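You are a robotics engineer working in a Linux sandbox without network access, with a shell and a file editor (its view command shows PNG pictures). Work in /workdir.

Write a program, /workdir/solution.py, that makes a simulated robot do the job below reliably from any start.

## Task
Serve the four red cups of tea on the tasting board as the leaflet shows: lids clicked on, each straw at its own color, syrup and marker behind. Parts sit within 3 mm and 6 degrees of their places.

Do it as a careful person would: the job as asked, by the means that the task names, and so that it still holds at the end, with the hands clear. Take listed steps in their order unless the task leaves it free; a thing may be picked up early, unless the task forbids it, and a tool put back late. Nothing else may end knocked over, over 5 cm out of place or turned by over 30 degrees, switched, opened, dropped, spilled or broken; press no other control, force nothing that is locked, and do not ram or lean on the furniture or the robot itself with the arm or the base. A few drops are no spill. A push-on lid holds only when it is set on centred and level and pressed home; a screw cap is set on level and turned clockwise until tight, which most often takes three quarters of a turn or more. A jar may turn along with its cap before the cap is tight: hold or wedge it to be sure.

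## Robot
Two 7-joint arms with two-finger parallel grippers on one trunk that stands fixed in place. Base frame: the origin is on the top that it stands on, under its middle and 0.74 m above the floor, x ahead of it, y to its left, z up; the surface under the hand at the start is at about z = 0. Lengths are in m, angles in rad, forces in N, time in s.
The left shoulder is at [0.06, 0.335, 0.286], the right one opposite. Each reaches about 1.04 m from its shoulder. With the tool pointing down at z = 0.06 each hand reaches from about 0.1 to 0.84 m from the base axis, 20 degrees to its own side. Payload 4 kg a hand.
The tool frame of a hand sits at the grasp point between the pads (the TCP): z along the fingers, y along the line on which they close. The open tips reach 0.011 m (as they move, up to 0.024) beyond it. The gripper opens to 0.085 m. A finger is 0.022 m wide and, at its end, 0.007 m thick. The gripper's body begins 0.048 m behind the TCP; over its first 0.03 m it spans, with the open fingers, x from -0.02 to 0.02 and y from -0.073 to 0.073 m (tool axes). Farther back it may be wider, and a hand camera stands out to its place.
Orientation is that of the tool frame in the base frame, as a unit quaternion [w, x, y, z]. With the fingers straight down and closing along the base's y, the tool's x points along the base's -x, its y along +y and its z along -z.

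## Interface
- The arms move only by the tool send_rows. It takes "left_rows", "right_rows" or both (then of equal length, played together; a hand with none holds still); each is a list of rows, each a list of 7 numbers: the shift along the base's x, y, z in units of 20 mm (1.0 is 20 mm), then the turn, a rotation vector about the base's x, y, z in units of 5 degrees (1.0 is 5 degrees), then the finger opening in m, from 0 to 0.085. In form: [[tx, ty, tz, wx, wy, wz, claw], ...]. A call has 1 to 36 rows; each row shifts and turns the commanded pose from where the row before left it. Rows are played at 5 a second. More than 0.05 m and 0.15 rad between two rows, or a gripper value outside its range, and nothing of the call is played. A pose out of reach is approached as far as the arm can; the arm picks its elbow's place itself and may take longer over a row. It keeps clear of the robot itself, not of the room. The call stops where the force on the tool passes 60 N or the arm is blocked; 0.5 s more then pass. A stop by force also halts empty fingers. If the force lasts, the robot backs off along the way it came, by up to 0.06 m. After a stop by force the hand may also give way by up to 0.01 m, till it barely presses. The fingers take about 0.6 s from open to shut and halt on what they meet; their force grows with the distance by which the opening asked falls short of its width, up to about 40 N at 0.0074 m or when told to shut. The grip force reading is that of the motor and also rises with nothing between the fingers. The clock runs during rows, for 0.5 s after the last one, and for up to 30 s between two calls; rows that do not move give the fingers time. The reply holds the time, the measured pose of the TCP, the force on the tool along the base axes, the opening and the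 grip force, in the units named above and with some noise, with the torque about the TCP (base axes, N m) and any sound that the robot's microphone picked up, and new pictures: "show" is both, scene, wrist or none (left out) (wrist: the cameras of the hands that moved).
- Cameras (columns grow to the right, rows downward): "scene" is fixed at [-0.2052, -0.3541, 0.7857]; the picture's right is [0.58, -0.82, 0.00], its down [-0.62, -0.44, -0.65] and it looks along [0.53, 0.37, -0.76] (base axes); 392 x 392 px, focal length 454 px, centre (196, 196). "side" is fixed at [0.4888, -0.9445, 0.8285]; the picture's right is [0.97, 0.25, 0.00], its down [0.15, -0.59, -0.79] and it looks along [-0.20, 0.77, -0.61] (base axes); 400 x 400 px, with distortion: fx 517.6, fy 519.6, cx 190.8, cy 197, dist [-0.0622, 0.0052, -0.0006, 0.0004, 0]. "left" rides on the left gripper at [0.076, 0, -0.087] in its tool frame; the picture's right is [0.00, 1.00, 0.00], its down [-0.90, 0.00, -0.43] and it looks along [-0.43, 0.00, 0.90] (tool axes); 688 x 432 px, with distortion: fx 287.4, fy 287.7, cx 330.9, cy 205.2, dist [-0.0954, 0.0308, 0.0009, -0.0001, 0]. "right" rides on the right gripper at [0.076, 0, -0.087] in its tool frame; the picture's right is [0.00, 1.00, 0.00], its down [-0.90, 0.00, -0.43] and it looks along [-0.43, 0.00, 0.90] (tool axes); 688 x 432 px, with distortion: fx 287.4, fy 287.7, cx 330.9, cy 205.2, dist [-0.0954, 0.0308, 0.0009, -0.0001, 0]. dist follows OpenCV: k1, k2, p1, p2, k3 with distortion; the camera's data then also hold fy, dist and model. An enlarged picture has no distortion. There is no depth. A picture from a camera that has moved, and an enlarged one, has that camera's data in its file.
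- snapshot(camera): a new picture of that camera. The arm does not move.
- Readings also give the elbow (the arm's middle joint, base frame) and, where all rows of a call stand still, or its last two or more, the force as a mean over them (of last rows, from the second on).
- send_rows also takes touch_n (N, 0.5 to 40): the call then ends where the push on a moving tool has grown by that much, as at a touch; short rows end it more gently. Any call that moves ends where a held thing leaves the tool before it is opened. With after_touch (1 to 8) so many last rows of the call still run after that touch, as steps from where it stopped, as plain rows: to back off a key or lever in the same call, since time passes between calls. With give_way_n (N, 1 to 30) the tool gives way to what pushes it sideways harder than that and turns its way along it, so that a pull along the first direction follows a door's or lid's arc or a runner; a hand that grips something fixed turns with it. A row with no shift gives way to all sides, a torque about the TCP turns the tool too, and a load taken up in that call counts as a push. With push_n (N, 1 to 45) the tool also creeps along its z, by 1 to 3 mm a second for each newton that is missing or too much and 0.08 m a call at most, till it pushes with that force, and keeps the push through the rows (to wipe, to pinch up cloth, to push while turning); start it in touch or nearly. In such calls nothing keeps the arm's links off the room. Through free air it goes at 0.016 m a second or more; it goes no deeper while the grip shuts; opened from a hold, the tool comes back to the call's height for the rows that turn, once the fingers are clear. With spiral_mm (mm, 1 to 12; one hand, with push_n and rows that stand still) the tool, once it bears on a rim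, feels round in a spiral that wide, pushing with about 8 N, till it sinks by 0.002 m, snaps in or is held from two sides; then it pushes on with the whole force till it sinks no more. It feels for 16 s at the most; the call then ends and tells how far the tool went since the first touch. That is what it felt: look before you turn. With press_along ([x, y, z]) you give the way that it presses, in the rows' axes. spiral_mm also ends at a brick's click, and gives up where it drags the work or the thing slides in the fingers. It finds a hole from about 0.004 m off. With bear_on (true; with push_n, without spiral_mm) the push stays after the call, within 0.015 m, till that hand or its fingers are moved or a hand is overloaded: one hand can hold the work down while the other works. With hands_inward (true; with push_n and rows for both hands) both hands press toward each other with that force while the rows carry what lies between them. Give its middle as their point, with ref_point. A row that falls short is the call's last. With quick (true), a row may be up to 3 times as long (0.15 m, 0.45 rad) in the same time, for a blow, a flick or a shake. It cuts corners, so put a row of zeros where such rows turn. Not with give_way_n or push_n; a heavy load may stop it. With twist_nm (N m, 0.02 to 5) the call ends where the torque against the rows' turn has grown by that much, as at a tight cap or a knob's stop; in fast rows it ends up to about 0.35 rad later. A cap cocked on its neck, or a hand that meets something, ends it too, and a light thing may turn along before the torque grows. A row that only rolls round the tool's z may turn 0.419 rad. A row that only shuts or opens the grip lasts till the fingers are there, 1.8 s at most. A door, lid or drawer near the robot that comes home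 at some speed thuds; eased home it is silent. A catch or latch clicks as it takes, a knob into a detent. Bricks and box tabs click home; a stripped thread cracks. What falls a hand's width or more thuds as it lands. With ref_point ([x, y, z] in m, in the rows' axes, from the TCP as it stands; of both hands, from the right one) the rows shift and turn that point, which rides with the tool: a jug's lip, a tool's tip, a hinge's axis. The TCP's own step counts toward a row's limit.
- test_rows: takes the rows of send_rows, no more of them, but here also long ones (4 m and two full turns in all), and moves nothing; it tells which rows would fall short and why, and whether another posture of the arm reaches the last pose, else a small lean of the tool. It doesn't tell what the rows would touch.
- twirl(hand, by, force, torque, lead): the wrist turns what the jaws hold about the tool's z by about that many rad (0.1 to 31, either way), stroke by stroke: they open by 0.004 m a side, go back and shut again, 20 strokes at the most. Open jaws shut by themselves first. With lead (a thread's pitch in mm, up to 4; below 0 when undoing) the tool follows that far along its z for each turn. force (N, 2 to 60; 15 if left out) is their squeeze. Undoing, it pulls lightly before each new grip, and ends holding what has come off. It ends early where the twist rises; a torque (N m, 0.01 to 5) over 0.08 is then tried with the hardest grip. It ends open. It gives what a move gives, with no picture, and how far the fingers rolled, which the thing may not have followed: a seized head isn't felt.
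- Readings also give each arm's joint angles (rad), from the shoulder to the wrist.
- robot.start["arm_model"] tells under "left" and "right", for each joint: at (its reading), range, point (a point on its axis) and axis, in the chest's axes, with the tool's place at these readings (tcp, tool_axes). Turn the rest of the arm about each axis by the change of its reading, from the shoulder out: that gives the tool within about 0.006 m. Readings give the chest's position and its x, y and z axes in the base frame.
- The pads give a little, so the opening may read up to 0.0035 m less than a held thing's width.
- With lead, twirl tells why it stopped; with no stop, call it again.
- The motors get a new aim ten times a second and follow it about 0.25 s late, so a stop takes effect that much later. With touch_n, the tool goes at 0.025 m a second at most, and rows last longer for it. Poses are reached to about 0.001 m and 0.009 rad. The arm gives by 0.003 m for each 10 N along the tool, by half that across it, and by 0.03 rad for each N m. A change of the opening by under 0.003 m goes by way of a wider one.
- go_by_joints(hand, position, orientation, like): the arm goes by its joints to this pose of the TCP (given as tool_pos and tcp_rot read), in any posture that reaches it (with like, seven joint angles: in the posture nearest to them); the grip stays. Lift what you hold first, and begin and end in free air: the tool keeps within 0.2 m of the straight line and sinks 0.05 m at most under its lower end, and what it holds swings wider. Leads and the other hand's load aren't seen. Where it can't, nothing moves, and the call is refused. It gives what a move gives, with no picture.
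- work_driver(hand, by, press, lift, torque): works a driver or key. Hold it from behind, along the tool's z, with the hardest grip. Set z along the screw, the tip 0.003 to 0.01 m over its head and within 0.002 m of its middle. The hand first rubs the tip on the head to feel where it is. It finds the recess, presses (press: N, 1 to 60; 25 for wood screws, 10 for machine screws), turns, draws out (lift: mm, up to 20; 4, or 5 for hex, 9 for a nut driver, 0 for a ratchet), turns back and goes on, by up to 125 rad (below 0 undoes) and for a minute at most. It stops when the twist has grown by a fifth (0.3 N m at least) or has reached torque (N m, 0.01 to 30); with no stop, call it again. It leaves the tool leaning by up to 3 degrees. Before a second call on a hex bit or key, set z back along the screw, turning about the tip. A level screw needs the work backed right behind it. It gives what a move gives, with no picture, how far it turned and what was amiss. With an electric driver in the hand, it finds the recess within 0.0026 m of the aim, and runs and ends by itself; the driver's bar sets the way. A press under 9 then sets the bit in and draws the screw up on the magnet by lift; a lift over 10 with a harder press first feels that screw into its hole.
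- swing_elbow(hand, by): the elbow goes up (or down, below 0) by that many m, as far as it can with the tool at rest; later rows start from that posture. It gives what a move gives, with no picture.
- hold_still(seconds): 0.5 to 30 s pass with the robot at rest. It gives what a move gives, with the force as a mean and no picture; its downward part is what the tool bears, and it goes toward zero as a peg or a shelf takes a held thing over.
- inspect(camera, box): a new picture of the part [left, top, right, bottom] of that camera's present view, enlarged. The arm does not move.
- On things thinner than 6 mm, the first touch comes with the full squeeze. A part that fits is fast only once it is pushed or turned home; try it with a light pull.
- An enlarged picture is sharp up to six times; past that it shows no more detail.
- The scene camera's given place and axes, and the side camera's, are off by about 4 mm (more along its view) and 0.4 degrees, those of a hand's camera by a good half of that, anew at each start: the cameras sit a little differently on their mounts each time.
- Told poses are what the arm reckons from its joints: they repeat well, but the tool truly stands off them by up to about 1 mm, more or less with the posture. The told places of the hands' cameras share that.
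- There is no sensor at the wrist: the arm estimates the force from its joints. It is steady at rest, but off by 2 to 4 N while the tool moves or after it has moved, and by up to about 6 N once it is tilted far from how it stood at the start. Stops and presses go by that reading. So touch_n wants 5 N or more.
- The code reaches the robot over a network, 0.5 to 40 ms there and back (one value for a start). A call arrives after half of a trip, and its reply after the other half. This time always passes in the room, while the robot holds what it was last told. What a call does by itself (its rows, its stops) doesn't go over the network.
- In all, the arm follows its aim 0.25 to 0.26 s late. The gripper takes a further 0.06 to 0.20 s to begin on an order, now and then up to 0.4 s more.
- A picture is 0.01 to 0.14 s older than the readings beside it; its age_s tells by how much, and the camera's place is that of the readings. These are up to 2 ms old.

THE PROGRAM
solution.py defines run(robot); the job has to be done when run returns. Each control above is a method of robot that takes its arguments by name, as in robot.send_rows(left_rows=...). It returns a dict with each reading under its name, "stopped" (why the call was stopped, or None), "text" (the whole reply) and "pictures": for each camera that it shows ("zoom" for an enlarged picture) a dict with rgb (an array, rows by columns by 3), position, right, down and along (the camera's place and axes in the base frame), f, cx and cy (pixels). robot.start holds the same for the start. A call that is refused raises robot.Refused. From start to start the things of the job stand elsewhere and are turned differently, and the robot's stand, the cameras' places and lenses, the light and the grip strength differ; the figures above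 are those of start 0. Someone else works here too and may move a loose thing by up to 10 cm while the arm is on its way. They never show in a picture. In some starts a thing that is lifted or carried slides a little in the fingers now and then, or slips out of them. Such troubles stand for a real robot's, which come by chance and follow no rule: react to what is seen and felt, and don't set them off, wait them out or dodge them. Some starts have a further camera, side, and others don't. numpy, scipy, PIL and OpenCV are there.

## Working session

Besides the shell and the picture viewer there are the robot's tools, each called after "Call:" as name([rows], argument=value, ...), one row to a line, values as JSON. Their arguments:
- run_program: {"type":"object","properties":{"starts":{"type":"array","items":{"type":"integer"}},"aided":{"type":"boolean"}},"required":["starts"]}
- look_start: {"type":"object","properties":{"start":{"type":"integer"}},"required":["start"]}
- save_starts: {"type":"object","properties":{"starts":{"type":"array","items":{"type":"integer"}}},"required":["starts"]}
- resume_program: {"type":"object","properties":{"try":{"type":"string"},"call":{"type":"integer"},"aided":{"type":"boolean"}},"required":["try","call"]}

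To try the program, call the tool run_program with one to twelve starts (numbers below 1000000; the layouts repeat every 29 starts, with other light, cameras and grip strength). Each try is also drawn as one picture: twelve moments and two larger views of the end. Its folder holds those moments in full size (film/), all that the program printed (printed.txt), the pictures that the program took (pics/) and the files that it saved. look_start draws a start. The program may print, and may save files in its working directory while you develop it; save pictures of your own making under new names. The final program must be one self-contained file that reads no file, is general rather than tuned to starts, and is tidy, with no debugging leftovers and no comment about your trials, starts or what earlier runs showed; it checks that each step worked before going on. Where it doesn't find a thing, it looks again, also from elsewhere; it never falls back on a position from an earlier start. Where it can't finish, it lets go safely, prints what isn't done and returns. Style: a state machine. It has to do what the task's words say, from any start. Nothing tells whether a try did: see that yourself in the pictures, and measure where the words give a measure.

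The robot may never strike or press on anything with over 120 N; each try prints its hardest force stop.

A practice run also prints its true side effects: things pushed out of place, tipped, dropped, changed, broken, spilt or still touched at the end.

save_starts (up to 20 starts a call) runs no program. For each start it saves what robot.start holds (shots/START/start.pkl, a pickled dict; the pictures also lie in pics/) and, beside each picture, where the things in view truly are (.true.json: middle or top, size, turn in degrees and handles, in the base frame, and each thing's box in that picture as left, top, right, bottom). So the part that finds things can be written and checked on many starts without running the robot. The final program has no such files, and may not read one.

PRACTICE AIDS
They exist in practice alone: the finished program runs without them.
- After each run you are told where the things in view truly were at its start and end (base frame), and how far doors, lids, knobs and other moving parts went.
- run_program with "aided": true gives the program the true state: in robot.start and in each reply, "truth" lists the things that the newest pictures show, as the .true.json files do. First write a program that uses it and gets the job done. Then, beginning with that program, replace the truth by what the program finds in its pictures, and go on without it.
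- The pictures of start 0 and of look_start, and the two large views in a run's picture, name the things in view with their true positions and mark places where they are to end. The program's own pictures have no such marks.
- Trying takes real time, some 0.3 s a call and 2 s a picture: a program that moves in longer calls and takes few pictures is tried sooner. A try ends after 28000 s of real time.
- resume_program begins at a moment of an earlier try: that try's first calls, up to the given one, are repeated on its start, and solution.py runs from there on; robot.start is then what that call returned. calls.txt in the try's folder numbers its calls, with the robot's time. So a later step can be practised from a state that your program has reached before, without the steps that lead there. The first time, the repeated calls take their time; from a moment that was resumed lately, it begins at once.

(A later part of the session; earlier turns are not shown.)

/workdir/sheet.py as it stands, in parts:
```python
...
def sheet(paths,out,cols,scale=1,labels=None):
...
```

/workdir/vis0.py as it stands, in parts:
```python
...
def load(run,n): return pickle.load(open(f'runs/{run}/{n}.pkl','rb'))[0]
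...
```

View /workdir/a.png

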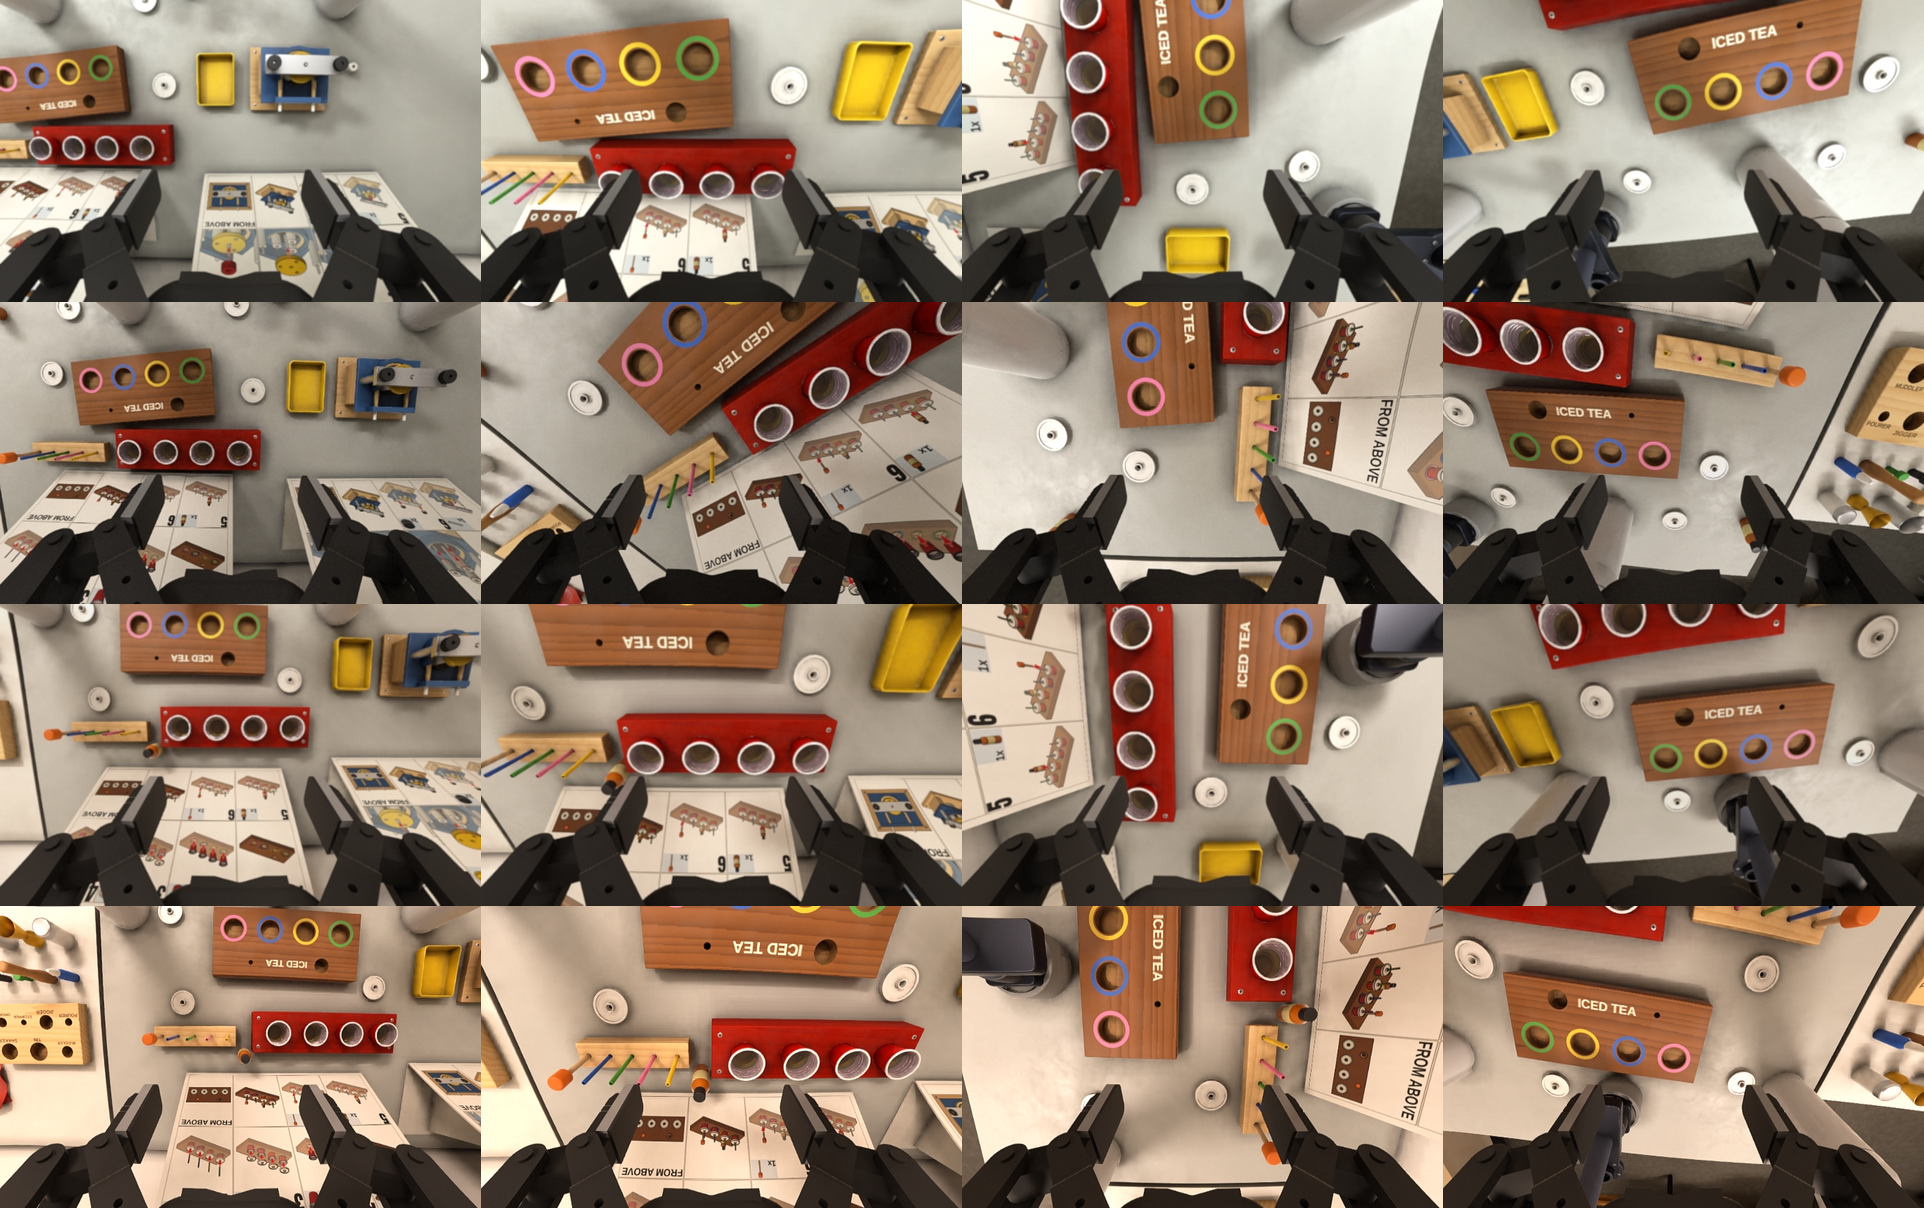

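```bash
cd /workdir && ls && ls src runs && cat src/a_geometry.py
```

```text
a.png
b.png
base.py
exp1.py
exp2.py
exp3.py
exp4.py
exp5.py
fixl.npy
lg.sh
m1.py
m2.py
pics
pk.py
runs
sheet.py
shots
solution.py
src
start0
vis0.py
runs:
003_start5
004_start0
005_start0
006_start0
007_start0
008_start0
009_start0
010_start0
010_start12
010_start5

src:
a_geometry.py
c_arm.py
x_gather.py
"""Serve a round of tea: cups, lids, straws, syrup and marker go onto the tasting board.

The hand cameras survey the table and are calibrated on the board's rings.  Each part is then
fetched and fitted by the state machine at the end of this file, which looks before every
grasp and insertion and checks the result afterwards.  Lengths are in m, angles in rad.
"""
import enum
import functools
import itertools
import math
from dataclasses import dataclass, field, replace

import cv2
import numpy as np
from scipy import ndimage, optimize
from scipy.spatial.transform import Rotation

# ---------------------------------------------------------------------------------------------
# Poses and the shape of the robot
# ---------------------------------------------------------------------------------------------

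UP = np.array([0.0, 0.0, 1.0])
FINGERS_DOWN = np.diag([-1.0, 1.0, -1.0])
UPPER_ARM, FOREARM, WRIST_TO_TCP = 0.4208, 0.3143, 0.3095
LINK_RADIUS = 0.05
FULLY_OPEN = 0.085
PAD_HALF_WIDTH = 0.011
CAMERA_AT = np.array([0.076, 0.0, -0.087])
MAST = (np.array([-0.01, 0.0, 0.12]), np.array([-0.18, 0.0, 0.85]), 0.025)


def unit(vector):
    return vector / np.linalg.norm(vector, axis=-1, keepdims=True)


def level(angle):
    """The horizontal unit vector at this bearing."""
    return np.array([math.cos(angle), math.sin(angle), 0.0])


def bearing(vector):
    return math.atan2(vector[1], vector[0])


def apart(a, b):
    """Horizontal distance of two points."""
    return math.hypot(a[0] - b[0], a[1] - b[1])


def at_height(point, z):
    return np.array([point[0], point[1], z])


def turned(rotation_vector):
    return Rotation.from_rotvec(rotation_vector).as_matrix()


def turn_between(axes_from, axes_to):
    return Rotation.from_matrix(axes_to @ axes_from.T).as_rotvec()


@dataclass(frozen=True, eq=False)
class Pose:
    """A pose of the TCP.  The camera looks toward yaw; pitch leans the wrist the same way."""
    pos: np.ndarray
    yaw: float
    pitch: float

    def axes(self):
        cy, sy = math.cos(self.yaw), math.sin(self.yaw)
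        cp, sp = math.cos(self.pitch), math.sin(self.pitch)
        return np.array([[cy * cp, -sy, cy * sp],
                         [sy * cp, cy, sy * sp],
                         [-sp, 0.0, cp]]) @ FINGERS_DOWN

    @classmethod
    def nearest(cls, pos, axes):
        yaw = bearing(axes[:, 1]) - math.pi / 2
        return cls(pos, yaw, math.atan2(-axes[:, 2] @ level(yaw), -axes[2, 2]))

    def moved(self, shift):
        return replace(self, pos=self.pos + shift)

    def lifted_to(self, z):
        return replace(self, pos=at_height(self.pos, max(z, self.pos[2])))

    def carry(self, points):
        """Tool coordinates to base coordinates."""
        return self.pos + points @ self.axes.T


def tip_reach(opening):
    """How far the fingertips stand beyond the TCP; they swing on a 57 mm link."""
    return 0.05715 * math.sqrt(1 - (opening / 0.1143 - 0.0924) ** 2) - 0.0326


def finger_boxes(opening):
    """Corner pairs, in tool coordinates, of boxes round the fingers and their links."""
    tip, half = tip_reach(opening), opening / 2
    boxes = []
    for width, thickness, back, front in ((PAD_HALF_WIDTH, 0.0075, 0.007, 0.0),
                                          (PAD_HALF_WIDTH, 0.014, 0.040, 0.007),
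                                          (0.019, 0.034, 0.062, 0.039)):
        boxes.append(((-width, half, tip - back), (width, half + thickness, tip - front)))
        boxes.append(((-width, -half - thickness, tip - back), (width, -half, tip - front)))
    knuckle = 0.066 + 0.1 * opening
    boxes.append(((-0.02, -knuckle, -0.1), (0.02, knuckle, min(tip - 0.062, -0.046))))
    return np.array(boxes)


@functools.lru_cache(maxsize=None)
def hand_points(opening):
    """Points on the outside of the whole hand, with its cameras, in tool coordinates."""
    body = np.array([((-0.034, -0.034, -0.26), (0.034, 0.034, -0.1)),
                     ((-0.058, -0.018, -0.124), (-0.03, 0.018, -0.084)),
                     ((0.06, -0.018, -0.118), (0.1, 0.018, -0.084)),
                     ((0.034, -0.046, -0.176), (0.082, 0.046, -0.135))])
    points = []
    for low, high in np.concatenate([finger_boxes(opening), body]):
        spacing = 0.007 if high[2] > -0.03 else 0.014
        ticks = [np.linspace(a, b, math.ceil((b - a) / spacing) + 1) for a, b in zip(low, high)]
        grid = np.stack(np.meshgrid(*ticks), -1).reshape(-1, 3)
        points.append(grid[(np.isclose(grid, low) | np.isclose(grid, high)).any(1)])
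    return np.concatenate(points)


def distance_to_rod(points, start, end, radius):
    along = np.clip((points - start) @ (end - start) / np.sum((end - start) ** 2), 0, 1)
    return np.linalg.norm(points - start - along[:, None] * (end - start), axis=1) - radius


@dataclass
class Block:
    """An obstacle that stands on the table: a rectangle in plan, grown by a radius."""
    centre: np.ndarray
    top: float
    radius: float = 0.0
    half_size: tuple = (0.0, 0.0)
    yaw: float = 0.0

    def distance(self, points):
        c, s = math.cos(self.yaw), math.sin(self.yaw)
        dx, dy = points[:, 0] - self.centre[0], points[:, 1] - self.centre[1]
        beside = np.hypot(np.maximum(np.abs(c * dx + s * dy) - self.half_size[0], 0),
                          np.maximum(np.abs(c * dy - s * dx) - self.half_size[1], 0))
        return np.hypot(np.maximum(beside - self.radius, 0),
                        np.maximum(points[:, 2] - self.top, 0))

    def could_touch(self, point, reach):
        return apart(point, self.centre) < reach + self.radius + math.hypot(*self.half_size)
```

```bash
cd /workdir && cat src/c_arm.py && cat src/x_gather.py && cat vis0.py sheet.py pk.py
```

```text
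# ---------------------------------------------------------------------------------------------
# Moving an arm
# ---------------------------------------------------------------------------------------------

class Setback(Exception):
    """A step did not go as planned; the state machine decides how to go on."""


class Arm:
    """One arm: its readings, the pose that it was last told, its moves and its camera."""

    def __init__(self, robot, side):
        self.robot, self.side = robot, side
        self.sign = 1 if side == "left" else -1
        start = robot.start
        self.shoulder = np.add(start["chest position"], start["arm_model"][side]["point"][1])
        self.camera_fix, self.colour_gains = np.zeros(6), None
        self._read(start)
        self._take_over()
        self.opening = min(self.width, FULLY_OPEN)

    def _read(self, reply):
        w, x, y, z = reply[f"{self.side}_tcp_rot"]
        self.pos = np.array(reply[f"{self.side}_tool_pos"])
        self.axes = Rotation.from_quat([x, y, z, w]).as_matrix()
        self.force = np.array(reply[f"{self.side}_contact_force"])
        self.width = reply[f"{self.side}_width"]
        self.grip_force = reply[f"{self.side}_grip_force"]
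        self.elbow = np.array(reply[f"{self.side}_elbow"])
        self.stopped, self.report = reply["stopped"], reply["text"]

    def _take_over(self):
        """Go on from the measured pose, as the robot does after a stop."""
        self.aim_pos, self.aim_axes = self.pos, self.axes

    @property
    def pose(self):
        return Pose.nearest(self.aim_pos, self.aim_axes)

    def posture(self, pose):
        """Elbow and wrist for this pose with the elbow up, and the strain (inf: out of reach)."""
        pointing = pose.axes[:, 2]
        wrist = pose.pos - WRIST_TO_TCP * pointing
        span = np.linalg.norm(wrist - self.shoulder)
        if not 0.258 < span < 0.715 or apart(wrist, self.shoulder) < 0.17:
            return self.shoulder + UPPER_ARM * UP, wrist, math.inf
        out = (wrist - self.shoulder) / span
        along = (UPPER_ARM ** 2 - FOREARM ** 2 + span ** 2) / (2 * span)
        elbow = (self.shoulder + along * out
                 + math.sqrt(UPPER_ARM ** 2 - along ** 2) * unit(UP - out[2] * out))
        hinge = np.cross(unit(wrist - elbow), pointing)
        bend = math.atan2(np.linalg.norm(hinge), unit(wrist - elbow) @ pointing)
        roll = self.sign * math.atan2(hinge @ pose.axes[:, 0], hinge @ pose.axes[:, 1]) % math.tau
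        if (not 0.3 < bend < 1.85 or not 0.25 < roll < math.tau - 0.5 or abs(bearing(out)) > 2.3
                or np.cross(out, hinge)[2] < 0):
            return elbow, wrist, math.inf
        strain = (max(0.29 - span, span - 0.66, 0) / 0.04 + max(0.5 - bend, 0) / 0.2
                  + max(0.45 - roll, 0) / 0.3 + max(roll - 3.6, 0) / 3)
        return elbow, wrist, strain

    def twist(self, pose):
        """The yaw against the bearing from the shoulder, counted from the wrist's end stop."""
        return self.sign * (pose.yaw - bearing(pose.pos - self.shoulder)) % math.tau

    def sweep(self, start, goal):
        """A function of 0..1 that goes round the shoulder and never across the wrist's stop."""
        ends = np.array([[bearing(p.pos - self.shoulder), apart(p.pos, self.shoulder), p.pos[2],
                          self.twist(p), p.pitch] for p in (start, goal)])
        half_angle = min(abs(ends[1, 0] - ends[0, 0]) / 2, 1.0)
        closest = min(ends[:, 1].min(), 0.33)

        def at(t):
            angle, radius, z, twist, pitch = ends[0] + t * (ends[1] - ends[0])
            chord = radius * math.cos(half_angle) / math.cos(half_angle * (2 * t - 1))
            pos = at_height(self.shoulder + max(chord, closest) * level(angle), z)
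            return Pose(pos, angle + self.sign * twist, pitch)
        return at

    @staticmethod
    def line(start, goal):
        """A function of 0..1 that shifts straight and turns the short way."""
        swing = math.remainder(goal.yaw - start.yaw, math.tau)
        return lambda t: Pose(start.pos + t * (goal.pos - start.pos), start.yaw + t * swing,
                              start.pitch + t * (goal.pitch - start.pitch))

    @staticmethod
    def steps(leg, pace):
        """Poses along a leg, easing in and out; pace 1 is close to the longest rows allowed."""
        probes = [leg(t) for t in np.linspace(0, 1, 21)]
        longest = 20 * max(max(np.linalg.norm(b.pos - a.pos) / 0.044,
                               np.linalg.norm(turn_between(a.axes, b.axes)) / 0.13)
                           for a, b in zip(probes, probes[1:]))
        if longest < 0.002:
            return []
        count = math.ceil(longest / pace) + 2
        speeds = np.minimum(np.minimum(np.arange(1, count + 1), np.arange(count, 0, -1)), 2)
        return [leg(t) for t in np.cumsum(speeds) / speeds.sum()]

    def _rows(self, poses):
        rows, pos, axes = [], self.aim_pos, self.aim_axes
        for pose in poses:
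            rows.append([*((pose.pos - pos) / 0.02).tolist(),
                         *(turn_between(axes, pose.axes) / math.radians(5)).tolist(),
                         float(self.opening)])
            pos, axes = pose.pos, pose.axes
        return {f"{self.side}_rows": rows}

    def play(self, poses, **options):
        """Play the poses as rows.  False if the robot stopped early or fell short."""
        calls = math.ceil(len(poses) / 36)
        for call in range(calls):
            batch = poses[call * len(poses) // calls:(call + 1) * len(poses) // calls]
            self._read(self.robot.send_rows(**self._rows(batch), **options))
            if self.stopped or "out of reach" in self.report:
                self._take_over()
                return False
            self.aim_pos, self.aim_axes = batch[-1].pos, batch[-1].axes
        return True

    def go(self, legs, pace=1.0):
        """Move through free air along the legs and come to rest."""
        poses = [pose for leg in legs for pose in self.steps(leg, pace)] + [legs[-1](1.0)]
        if not self.play(poses):
            raise Setback(f"the {self.side} arm did not get through: "
                          f"{self.stopped or 'out of reach'}")

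    def shift(self, vector, pace=1.0):
        self.go([self.line(self.pose, self.pose.moved(vector))], pace)

    def would_pass(self, legs):
        """Ask the robot whether its own body and joints let it through."""
        count = 36 // len(legs)
        poses = []
        for leg in legs:
            steps = self.steps(leg, 1.0)
            poses += steps[::-max(math.ceil(len(steps) / count), 2)][::-1]
        try:
            return not poses or "fall short" not in self.robot.test_rows(**self._rows(poses))["text"]
        except self.robot.Refused:
            return False

    def grip(self, opening):
        self.opening = opening
        self.play([self.pose])

    def look(self, points=None):
        """A picture from the hand camera; with points, enlarged round them."""
        if points is None:
            picture = self.robot.snapshot(camera=self.side)["pictures"][self.side]
        else:
            box = self.lens.moved_to(self.pos, self.axes).box_round(points)
            picture = self.robot.inspect(camera=self.side, box=box)["pictures"]["zoom"]
        return View(picture, self)


import pickle
def park_pose(arm):
    return Pose(at_height(arm.shoulder + 0.36 * level(arm.sign * 1.1), 0.4), arm.sign * 1.9, 0.0)
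def vantage(arm, pos, yaw, pitch):
    out = pos - arm.shoulder
    pos = at_height(arm.shoulder + np.clip(apart(pos, arm.shoulder), 0.28, 0.54) * level(bearing(out)), pos[2])
    pose = Pose(pos, yaw, pitch)
    twist = arm.twist(pose)
    if not 0.5 < twist < 4.7:
        pose = replace(pose, yaw=bearing(out) + arm.sign * 0.5)
    return pose
def run(robot):
    arms = {s: Arm(robot, s) for s in ("left", "right")}
    B = np.array([t for t in robot.start['truth'] if t['name']=='tasting board'][0]['centre'])
    data = []
    def snap(arm):
        r = robot.snapshot(camera=arm.side); data.append((arm.side, r['pictures'][arm.side], r.get('truth'), arm.pos, arm.axes))
        e, w, st = arm.posture(arm.pose)
        print(arm.side[0], arm.pos, np.round(arm.pos-arm.aim_pos,4), arm.elbow, e.round(3), round(st,2), [l for l in arm.report.split('\n') if l.startswith(arm.side+'_joint')], file=log)
    def to(arm, goal):
        p = arm.pose; top = p.lifted_to(min(goal.pos[2],0.36))
        legs = [arm.line(p, top), arm.sweep(top, goal)]
        if not arm.would_pass(legs): print('would not pass', arm.side, goal)
        arm.go(legs)
    log = open('log.txt','w')
    to(arms['right'], park_pose(arms['right']))
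    for arm in arms.values():
        s = arm.sign
        x = max(B[0], 0.23)
        for pos, yaw, pitch in [((0.36, s*0.1, 0.36), 0, 0.3), ((x+0.05, B[1]+s*0.07, 0.22), 0, 0.0), ((x, B[1]+s*0.15, 0.22), s*1.57, 0.25), ((x-0.03, B[1]+s*0.1, 0.24), s*3.0, 0.0)]:
            to(arm, vantage(arm, np.array(pos), yaw, pitch)); snap(arm)
        if s==1: to(arm, park_pose(arm))
    pickle.dump((data, robot.start['truth']), open('survey.pkl','wb'))
import numpy as np, cv2, pickle
from scipy.spatial.transform import Rotation as Rot
from scipy.optimize import least_squares
from scipy import ndimage as ndi
class Cam:
    def __init__(s,p,fix=np.zeros(6)):
        s.p=p; s.rgb=p['rgb']
        A=np.array([p['right'],p['down'],p['along']]).T
        u,_,vt=np.linalg.svd(A); A=u@vt
        s.R=A@Rot.from_rotvec(fix[3:]).as_matrix(); s.o=np.array(p['position'])+A@fix[:3]
        s.f=np.array([p['f'],p.get('fy',p['f'])]); s.c=np.array([p['cx'],p['cy']])-0.5*HALF
        s.d=np.array(p.get('dist',np.zeros(5)),float)
    def dist(s,n):
        x,y=n[...,0],n[...,1]; r=x*x+y*y; k1,k2,p1,p2,k3=s.d
        g=1+r*(k1+r*(k2+r*k3))
        return np.stack([x*g+2*p1*x*y+p2*(r+2*x*x),y*g+p1*(r+2*y*y)+2*p2*x*y],-1)
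    def px(s,P):
        c=(np.asarray(P)-s.o)@s.R
        return s.dist(c[...,:2]/c[...,2:])*s.f+s.c
    def ray(s,uv):
        m=(np.asarray(uv,float)-s.c)/s.f; n=m.copy()
        for _ in range(12): n=n+(m-s.dist(n))
        return np.concatenate([n,np.ones_like(n[...,:1])],-1)@s.R.T
    def hit(s,uv,z):
        r=s.ray(uv); return s.o+r*((z-s.o[2])/r[...,2:])
HALF=1
def circ(c,r,n=60):
    a=np.arange(n)*2*np.pi/n
    return np.array(c)+r*np.stack([np.cos(a),np.sin(a),0*a],1)
def edges(cam,c,r,span,img=None,sign=0,n=60):
    img=cam.rgb.astype(np.float32) if img is None else img
    t=np.linspace(-span,span,41)
    P=np.stack([circ(c,r+k,n) for k in t],1); uv=cam.px(P).astype(np.float32)
    S=cv2.remap(img,uv[...,0],uv[...,1],cv2.INTER_CUBIC)
    G=ndi.gaussian_filter1d(S,1.5,axis=1,order=1)
    G=np.linalg.norm(G,axis=2) if G.ndim==3 else G*sign
    i=np.clip(G.argmax(1),1,39); k=np.arange(n)
    a,b,cc=G[k,i-1],G[k,i],G[k,i+1]; o=np.clip(0.5*(a-cc)/(a-2*b+cc-1e-9),-1,1)
    return uv[k,i]+(uv[k,i+1]-uv[k,i-1])*0.5*o[:,None],b
def load(run,n): return pickle.load(open(f'runs/{run}/{n}.pkl','rb'))[0]
def fitc(P):
    r=least_squares(lambda q:np.linalg.norm(P[:,:2]-q[:2],axis=1)-q[2],[*P[:,:2].mean(0),0.02],loss='soft_l1',f_scale=2e-4); return r.x,np.median(abs(r.fun))
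import sys,numpy as np
from PIL import Image,ImageDraw
def sheet(paths,out,cols,scale=1,labels=None):
    ims=[Image.open(p).convert('RGB') if isinstance(p,str) else Image.fromarray(p) for p in paths]
    ims=[i.resize((int(i.width*scale),int(i.height*scale)),Image.LANCZOS) for i in ims]
    w=max(i.width for i in ims);h=max(i.height for i in ims)
    rows=(len(ims)+cols-1)//cols
    S=Image.new('RGB',(w*cols,h*rows))
    for k,i in enumerate(ims):
        S.paste(i,((k%cols)*w,(k//cols)*h))
        if labels: ImageDraw.Draw(S).text(((k%cols)*w+3,(k//cols)*h+3),str(labels[k]),fill=(255,0,255))
    S.save(out)
import pickle,sys
from sheet import *
def show(run,names,out='a.png',cols=2,scale=1):
    sheet([pickle.load(open(f'runs/{run}/{n}.pkl','rb'))[0]['rgb'] for n in names],out,cols,scale,names)
if __name__=='__main__': show(sys.argv[1],sys.argv[3:],sys.argv[2])
```

View /workdir/start0/pics/000_scene.png

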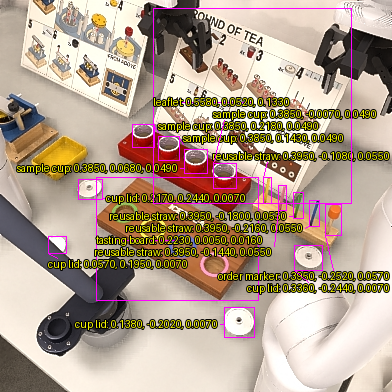

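```bash
cd /workdir && python3 -c "
import pickle
from sheet import *
d,t=pickle.load(open('runs/010_start0/survey.pkl','rb'))
sheet([x[1]['rgb'] for x in d],'a.png',2,1,[x[0]+str(i) for i,x in enumerate(d)])
for x in t: print({k:v for k,v in x.items() if k not in ('boxes','box')})
print({k:(v if k!='rgb' else v.shape) for k,v in d[0][1].items()})
"
```

```text
{'name': 'tasting board', 'centre': [0.223, 0.005, 0.016], 'size': [0.31, 0.14, 0.032], 'yaw': -89.0, 'tilt': 0, 'foot_top_z': [0.0, 0.032]}
{'name': 'sample cup', 'centre': [0.385, 0.218, 0.049], 'size': [0.049, 0.048, 0.047], 'yaw': -90.0, 'tilt': 0, 'foot_top_z': [0.025, 0.072]}
{'name': 'reusable straw', 'centre': [0.395, -0.18, 0.055], 'size': [0.006, 0.006, 0.095], 'yaw': -90.0, 'tilt': 0, 'foot_top_z': [0.007, 0.102]}
{'name': 'sample cup', 'centre': [0.385, 0.143, 0.049], 'size': [0.049, 0.048, 0.047], 'yaw': -90.0, 'tilt': 0, 'foot_top_z': [0.025, 0.072]}
{'name': 'reusable straw', 'centre': [0.395, -0.108, 0.055], 'size': [0.006, 0.006, 0.095], 'yaw': -90.0, 'tilt': 0, 'foot_top_z': [0.007, 0.102]}
{'name': 'sample cup', 'centre': [0.385, 0.068, 0.049], 'size': [0.049, 0.048, 0.047], 'yaw': -90.0, 'tilt': 0, 'foot_top_z': [0.025, 0.072]}
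{'name': 'reusable straw', 'centre': [0.395, -0.216, 0.055], 'size': [0.006, 0.006, 0.095], 'yaw': -90.0, 'tilt': 0, 'foot_top_z': [0.007, 0.102]}
{'name': 'sample cup', 'centre': [0.385, -0.007, 0.049], 'size': [0.049, 0.048, 0.047], 'yaw': -90.0, 'tilt': 0, 'foot_top_z': [0.025, 0.072]}
{'name': 'reusable straw', 'centre': [0.395, -0.144, 0.055], 'size': [0.006, 0.006, 0.095], 'yaw': -90.0, 'tilt': 0, 'foot_top_z': [0.007, 0.102]}
{'name': 'syrup bottle', 'centre': [0.239, -0.292, 0.038], 'size': [0.028, 0.028, 0.076], 'yaw': -80.0, 'tilt': 0, 'foot_top_z': [0.0, 0.076]}
{'name': 'order marker', 'centre': [0.395, -0.252, 0.057], 'size': [0.022, 0.022, 0.1], 'yaw': -90.0, 'tilt': 0, 'foot_top_z': [0.007, 0.107]}
{'name': 'cup lid', 'centre': [0.138, -0.202, 0.007], 'size': [0.054, 0.053, 0.013], 'yaw': -91.0, 'tilt': 0, 'foot_top_z': [0.0, 0.013]}
{'name': 'cup lid', 'centre': [0.057, 0.195, 0.007], 'size': [0.054, 0.053, 0.013], 'yaw': -95.0, 'tilt': 0, 'foot_top_z': [0.0, 0.013]}
{'name': 'cup lid', 'centre': [0.336, -0.244, 0.007], 'size': [0.054, 0.053, 0.013], 'yaw': -79.0, 'tilt': 0, 'foot_top_z': [0.0, 0.013]}
{'name': 'cup lid', 'centre': [0.217, 0.244, 0.007], 'size': [0.054, 0.053, 0.013], 'yaw': -62.0, 'tilt': 0, 'foot_top_z': [0.0, 0.013]}
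{'name': 'leaflet', 'centre': [0.558, 0.052, 0.133], 'size': [0.42, 0.193, 0.265], 'yaw': -95.0, 'tilt': 0, 'foot_top_z': [0.0, 0.265]}
{'position': array([0.3136, 0.1004, 0.4665]), 'right': array([-0.0024,  1.    , -0.0024]), 'down': array([0.9893, 0.0027, 0.1461]), 'along': array([ 0.1461, -0.002 , -0.9892]), 'f': 287.4, 'cx': 330.9, 'cy': 205.2, 'fy': 287.7, 'dist': array([-0.0954,  0.0308,  0.0009, -0.0001,  0.    ]), 'model': 'radial', 'age_s': 0.082, 'rgb': (432, 688, 3)}
```

View /workdir/a.png

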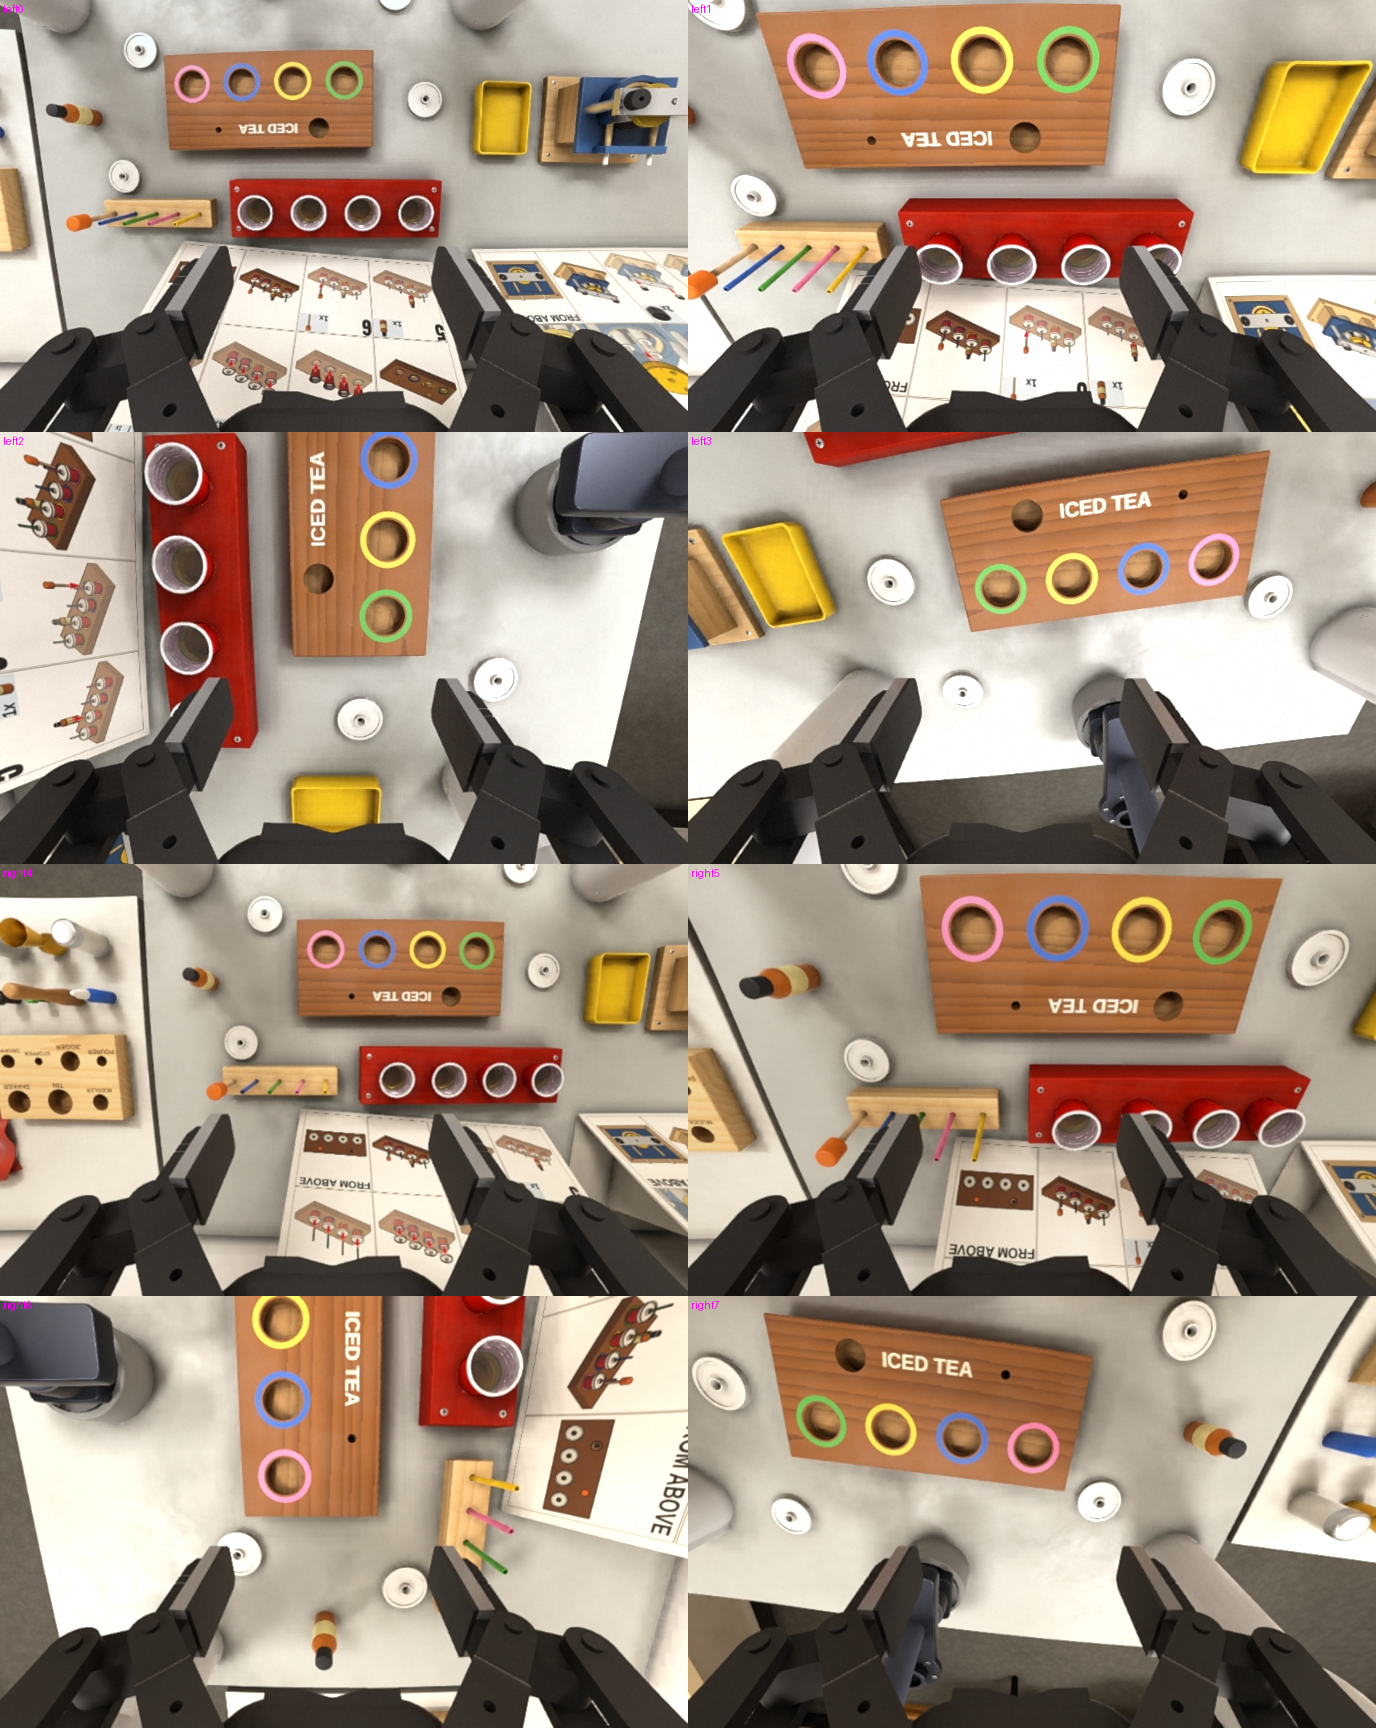

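```bash
cd /workdir && ls runs/009_start0 runs/008_start0 runs/005_start0 && python3 pk.py 009_start0 a.png cupg cuph lidg lidh lide strg strh strz
```

```text
runs/005_start0:
bigA.pkl
boardA.pkl
boardB.pkl
cal_l0.pkl
cal_l1.pkl
cal_l2.pkl
cal_l3.pkl
cal_l4.pkl
cal_l5.pkl
cal_l6.pkl
calls.txt
cup0.pkl
cup1.pkl
cupheld.pkl
cuphover.pkl
cupr.pkl
film
film.png
lid0.pkl
lid1.pkl
lid2.pkl
lid3.pkl
lidhover.pkl
marker0.pkl
marker1.pkl
marker2.pkl
markerheld.pkl
markerhover.pkl
markerr.pkl
pics
printed.txt
ringA.pkl
side0.pkl
smallB.pkl
solution.py
straw0.pkl
straw1.pkl
straw2.pkl
strawheld.pkl
strawhover.pkl
strawr.pkl

runs/008_start0:
b0.pkl
b1.pkl
b2.pkl
b3.pkl
calls.txt
film
film.png
g0.pkl
g0z.pkl
g1.pkl
g1z.pkl
g2z.pkl
log.txt
pics
printed.txt
solution.py

runs/009_start0:
calls.txt
cupd0.pkl
cupd1.pkl
cupe0.pkl
cupe1.pkl
cupg0.pkl
cupg1.pkl
cuph0.pkl
cuph1.pkl
film
film.png
lidd0.pkl
lidd1.pkl
lide0.pkl
lide1.pkl
lidg0.pkl
lidg1.pkl
lidh0.pkl
lidh1.pkl
log.txt
pics
printed.txt
solution.py
strd0.pkl
strd1.pkl
strdz0.pkl
strdz1.pkl
strg0.pkl
strg1.pkl
strh0.pkl
strh1.pkl
strz0.pkl
strz1.pklTraceback (most recent call last):
  File "/workdir/pk.py", line 5, in <module>
    if __name__=='__main__': show(sys.argv[1],sys.argv[3:],sys.argv[2])
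                             ~~~~^^^^^^^^^^^^^^^^^^^^^^^^^^^^^^^^^^^^^^
  File "/workdir/pk.py", line 4, in show
    sheet([pickle.load(open(f'runs/{run}/{n}.pkl','rb'))[0]['rgb'] for n in names],out,cols,scale,names)
                       ~~~~^^^^^^^^^^^^^^^^^^^^^^^^^^^^
FileNotFoundError: [Errno 2] No such file or directory: 'runs/009_start0/cupg.pkl'
```

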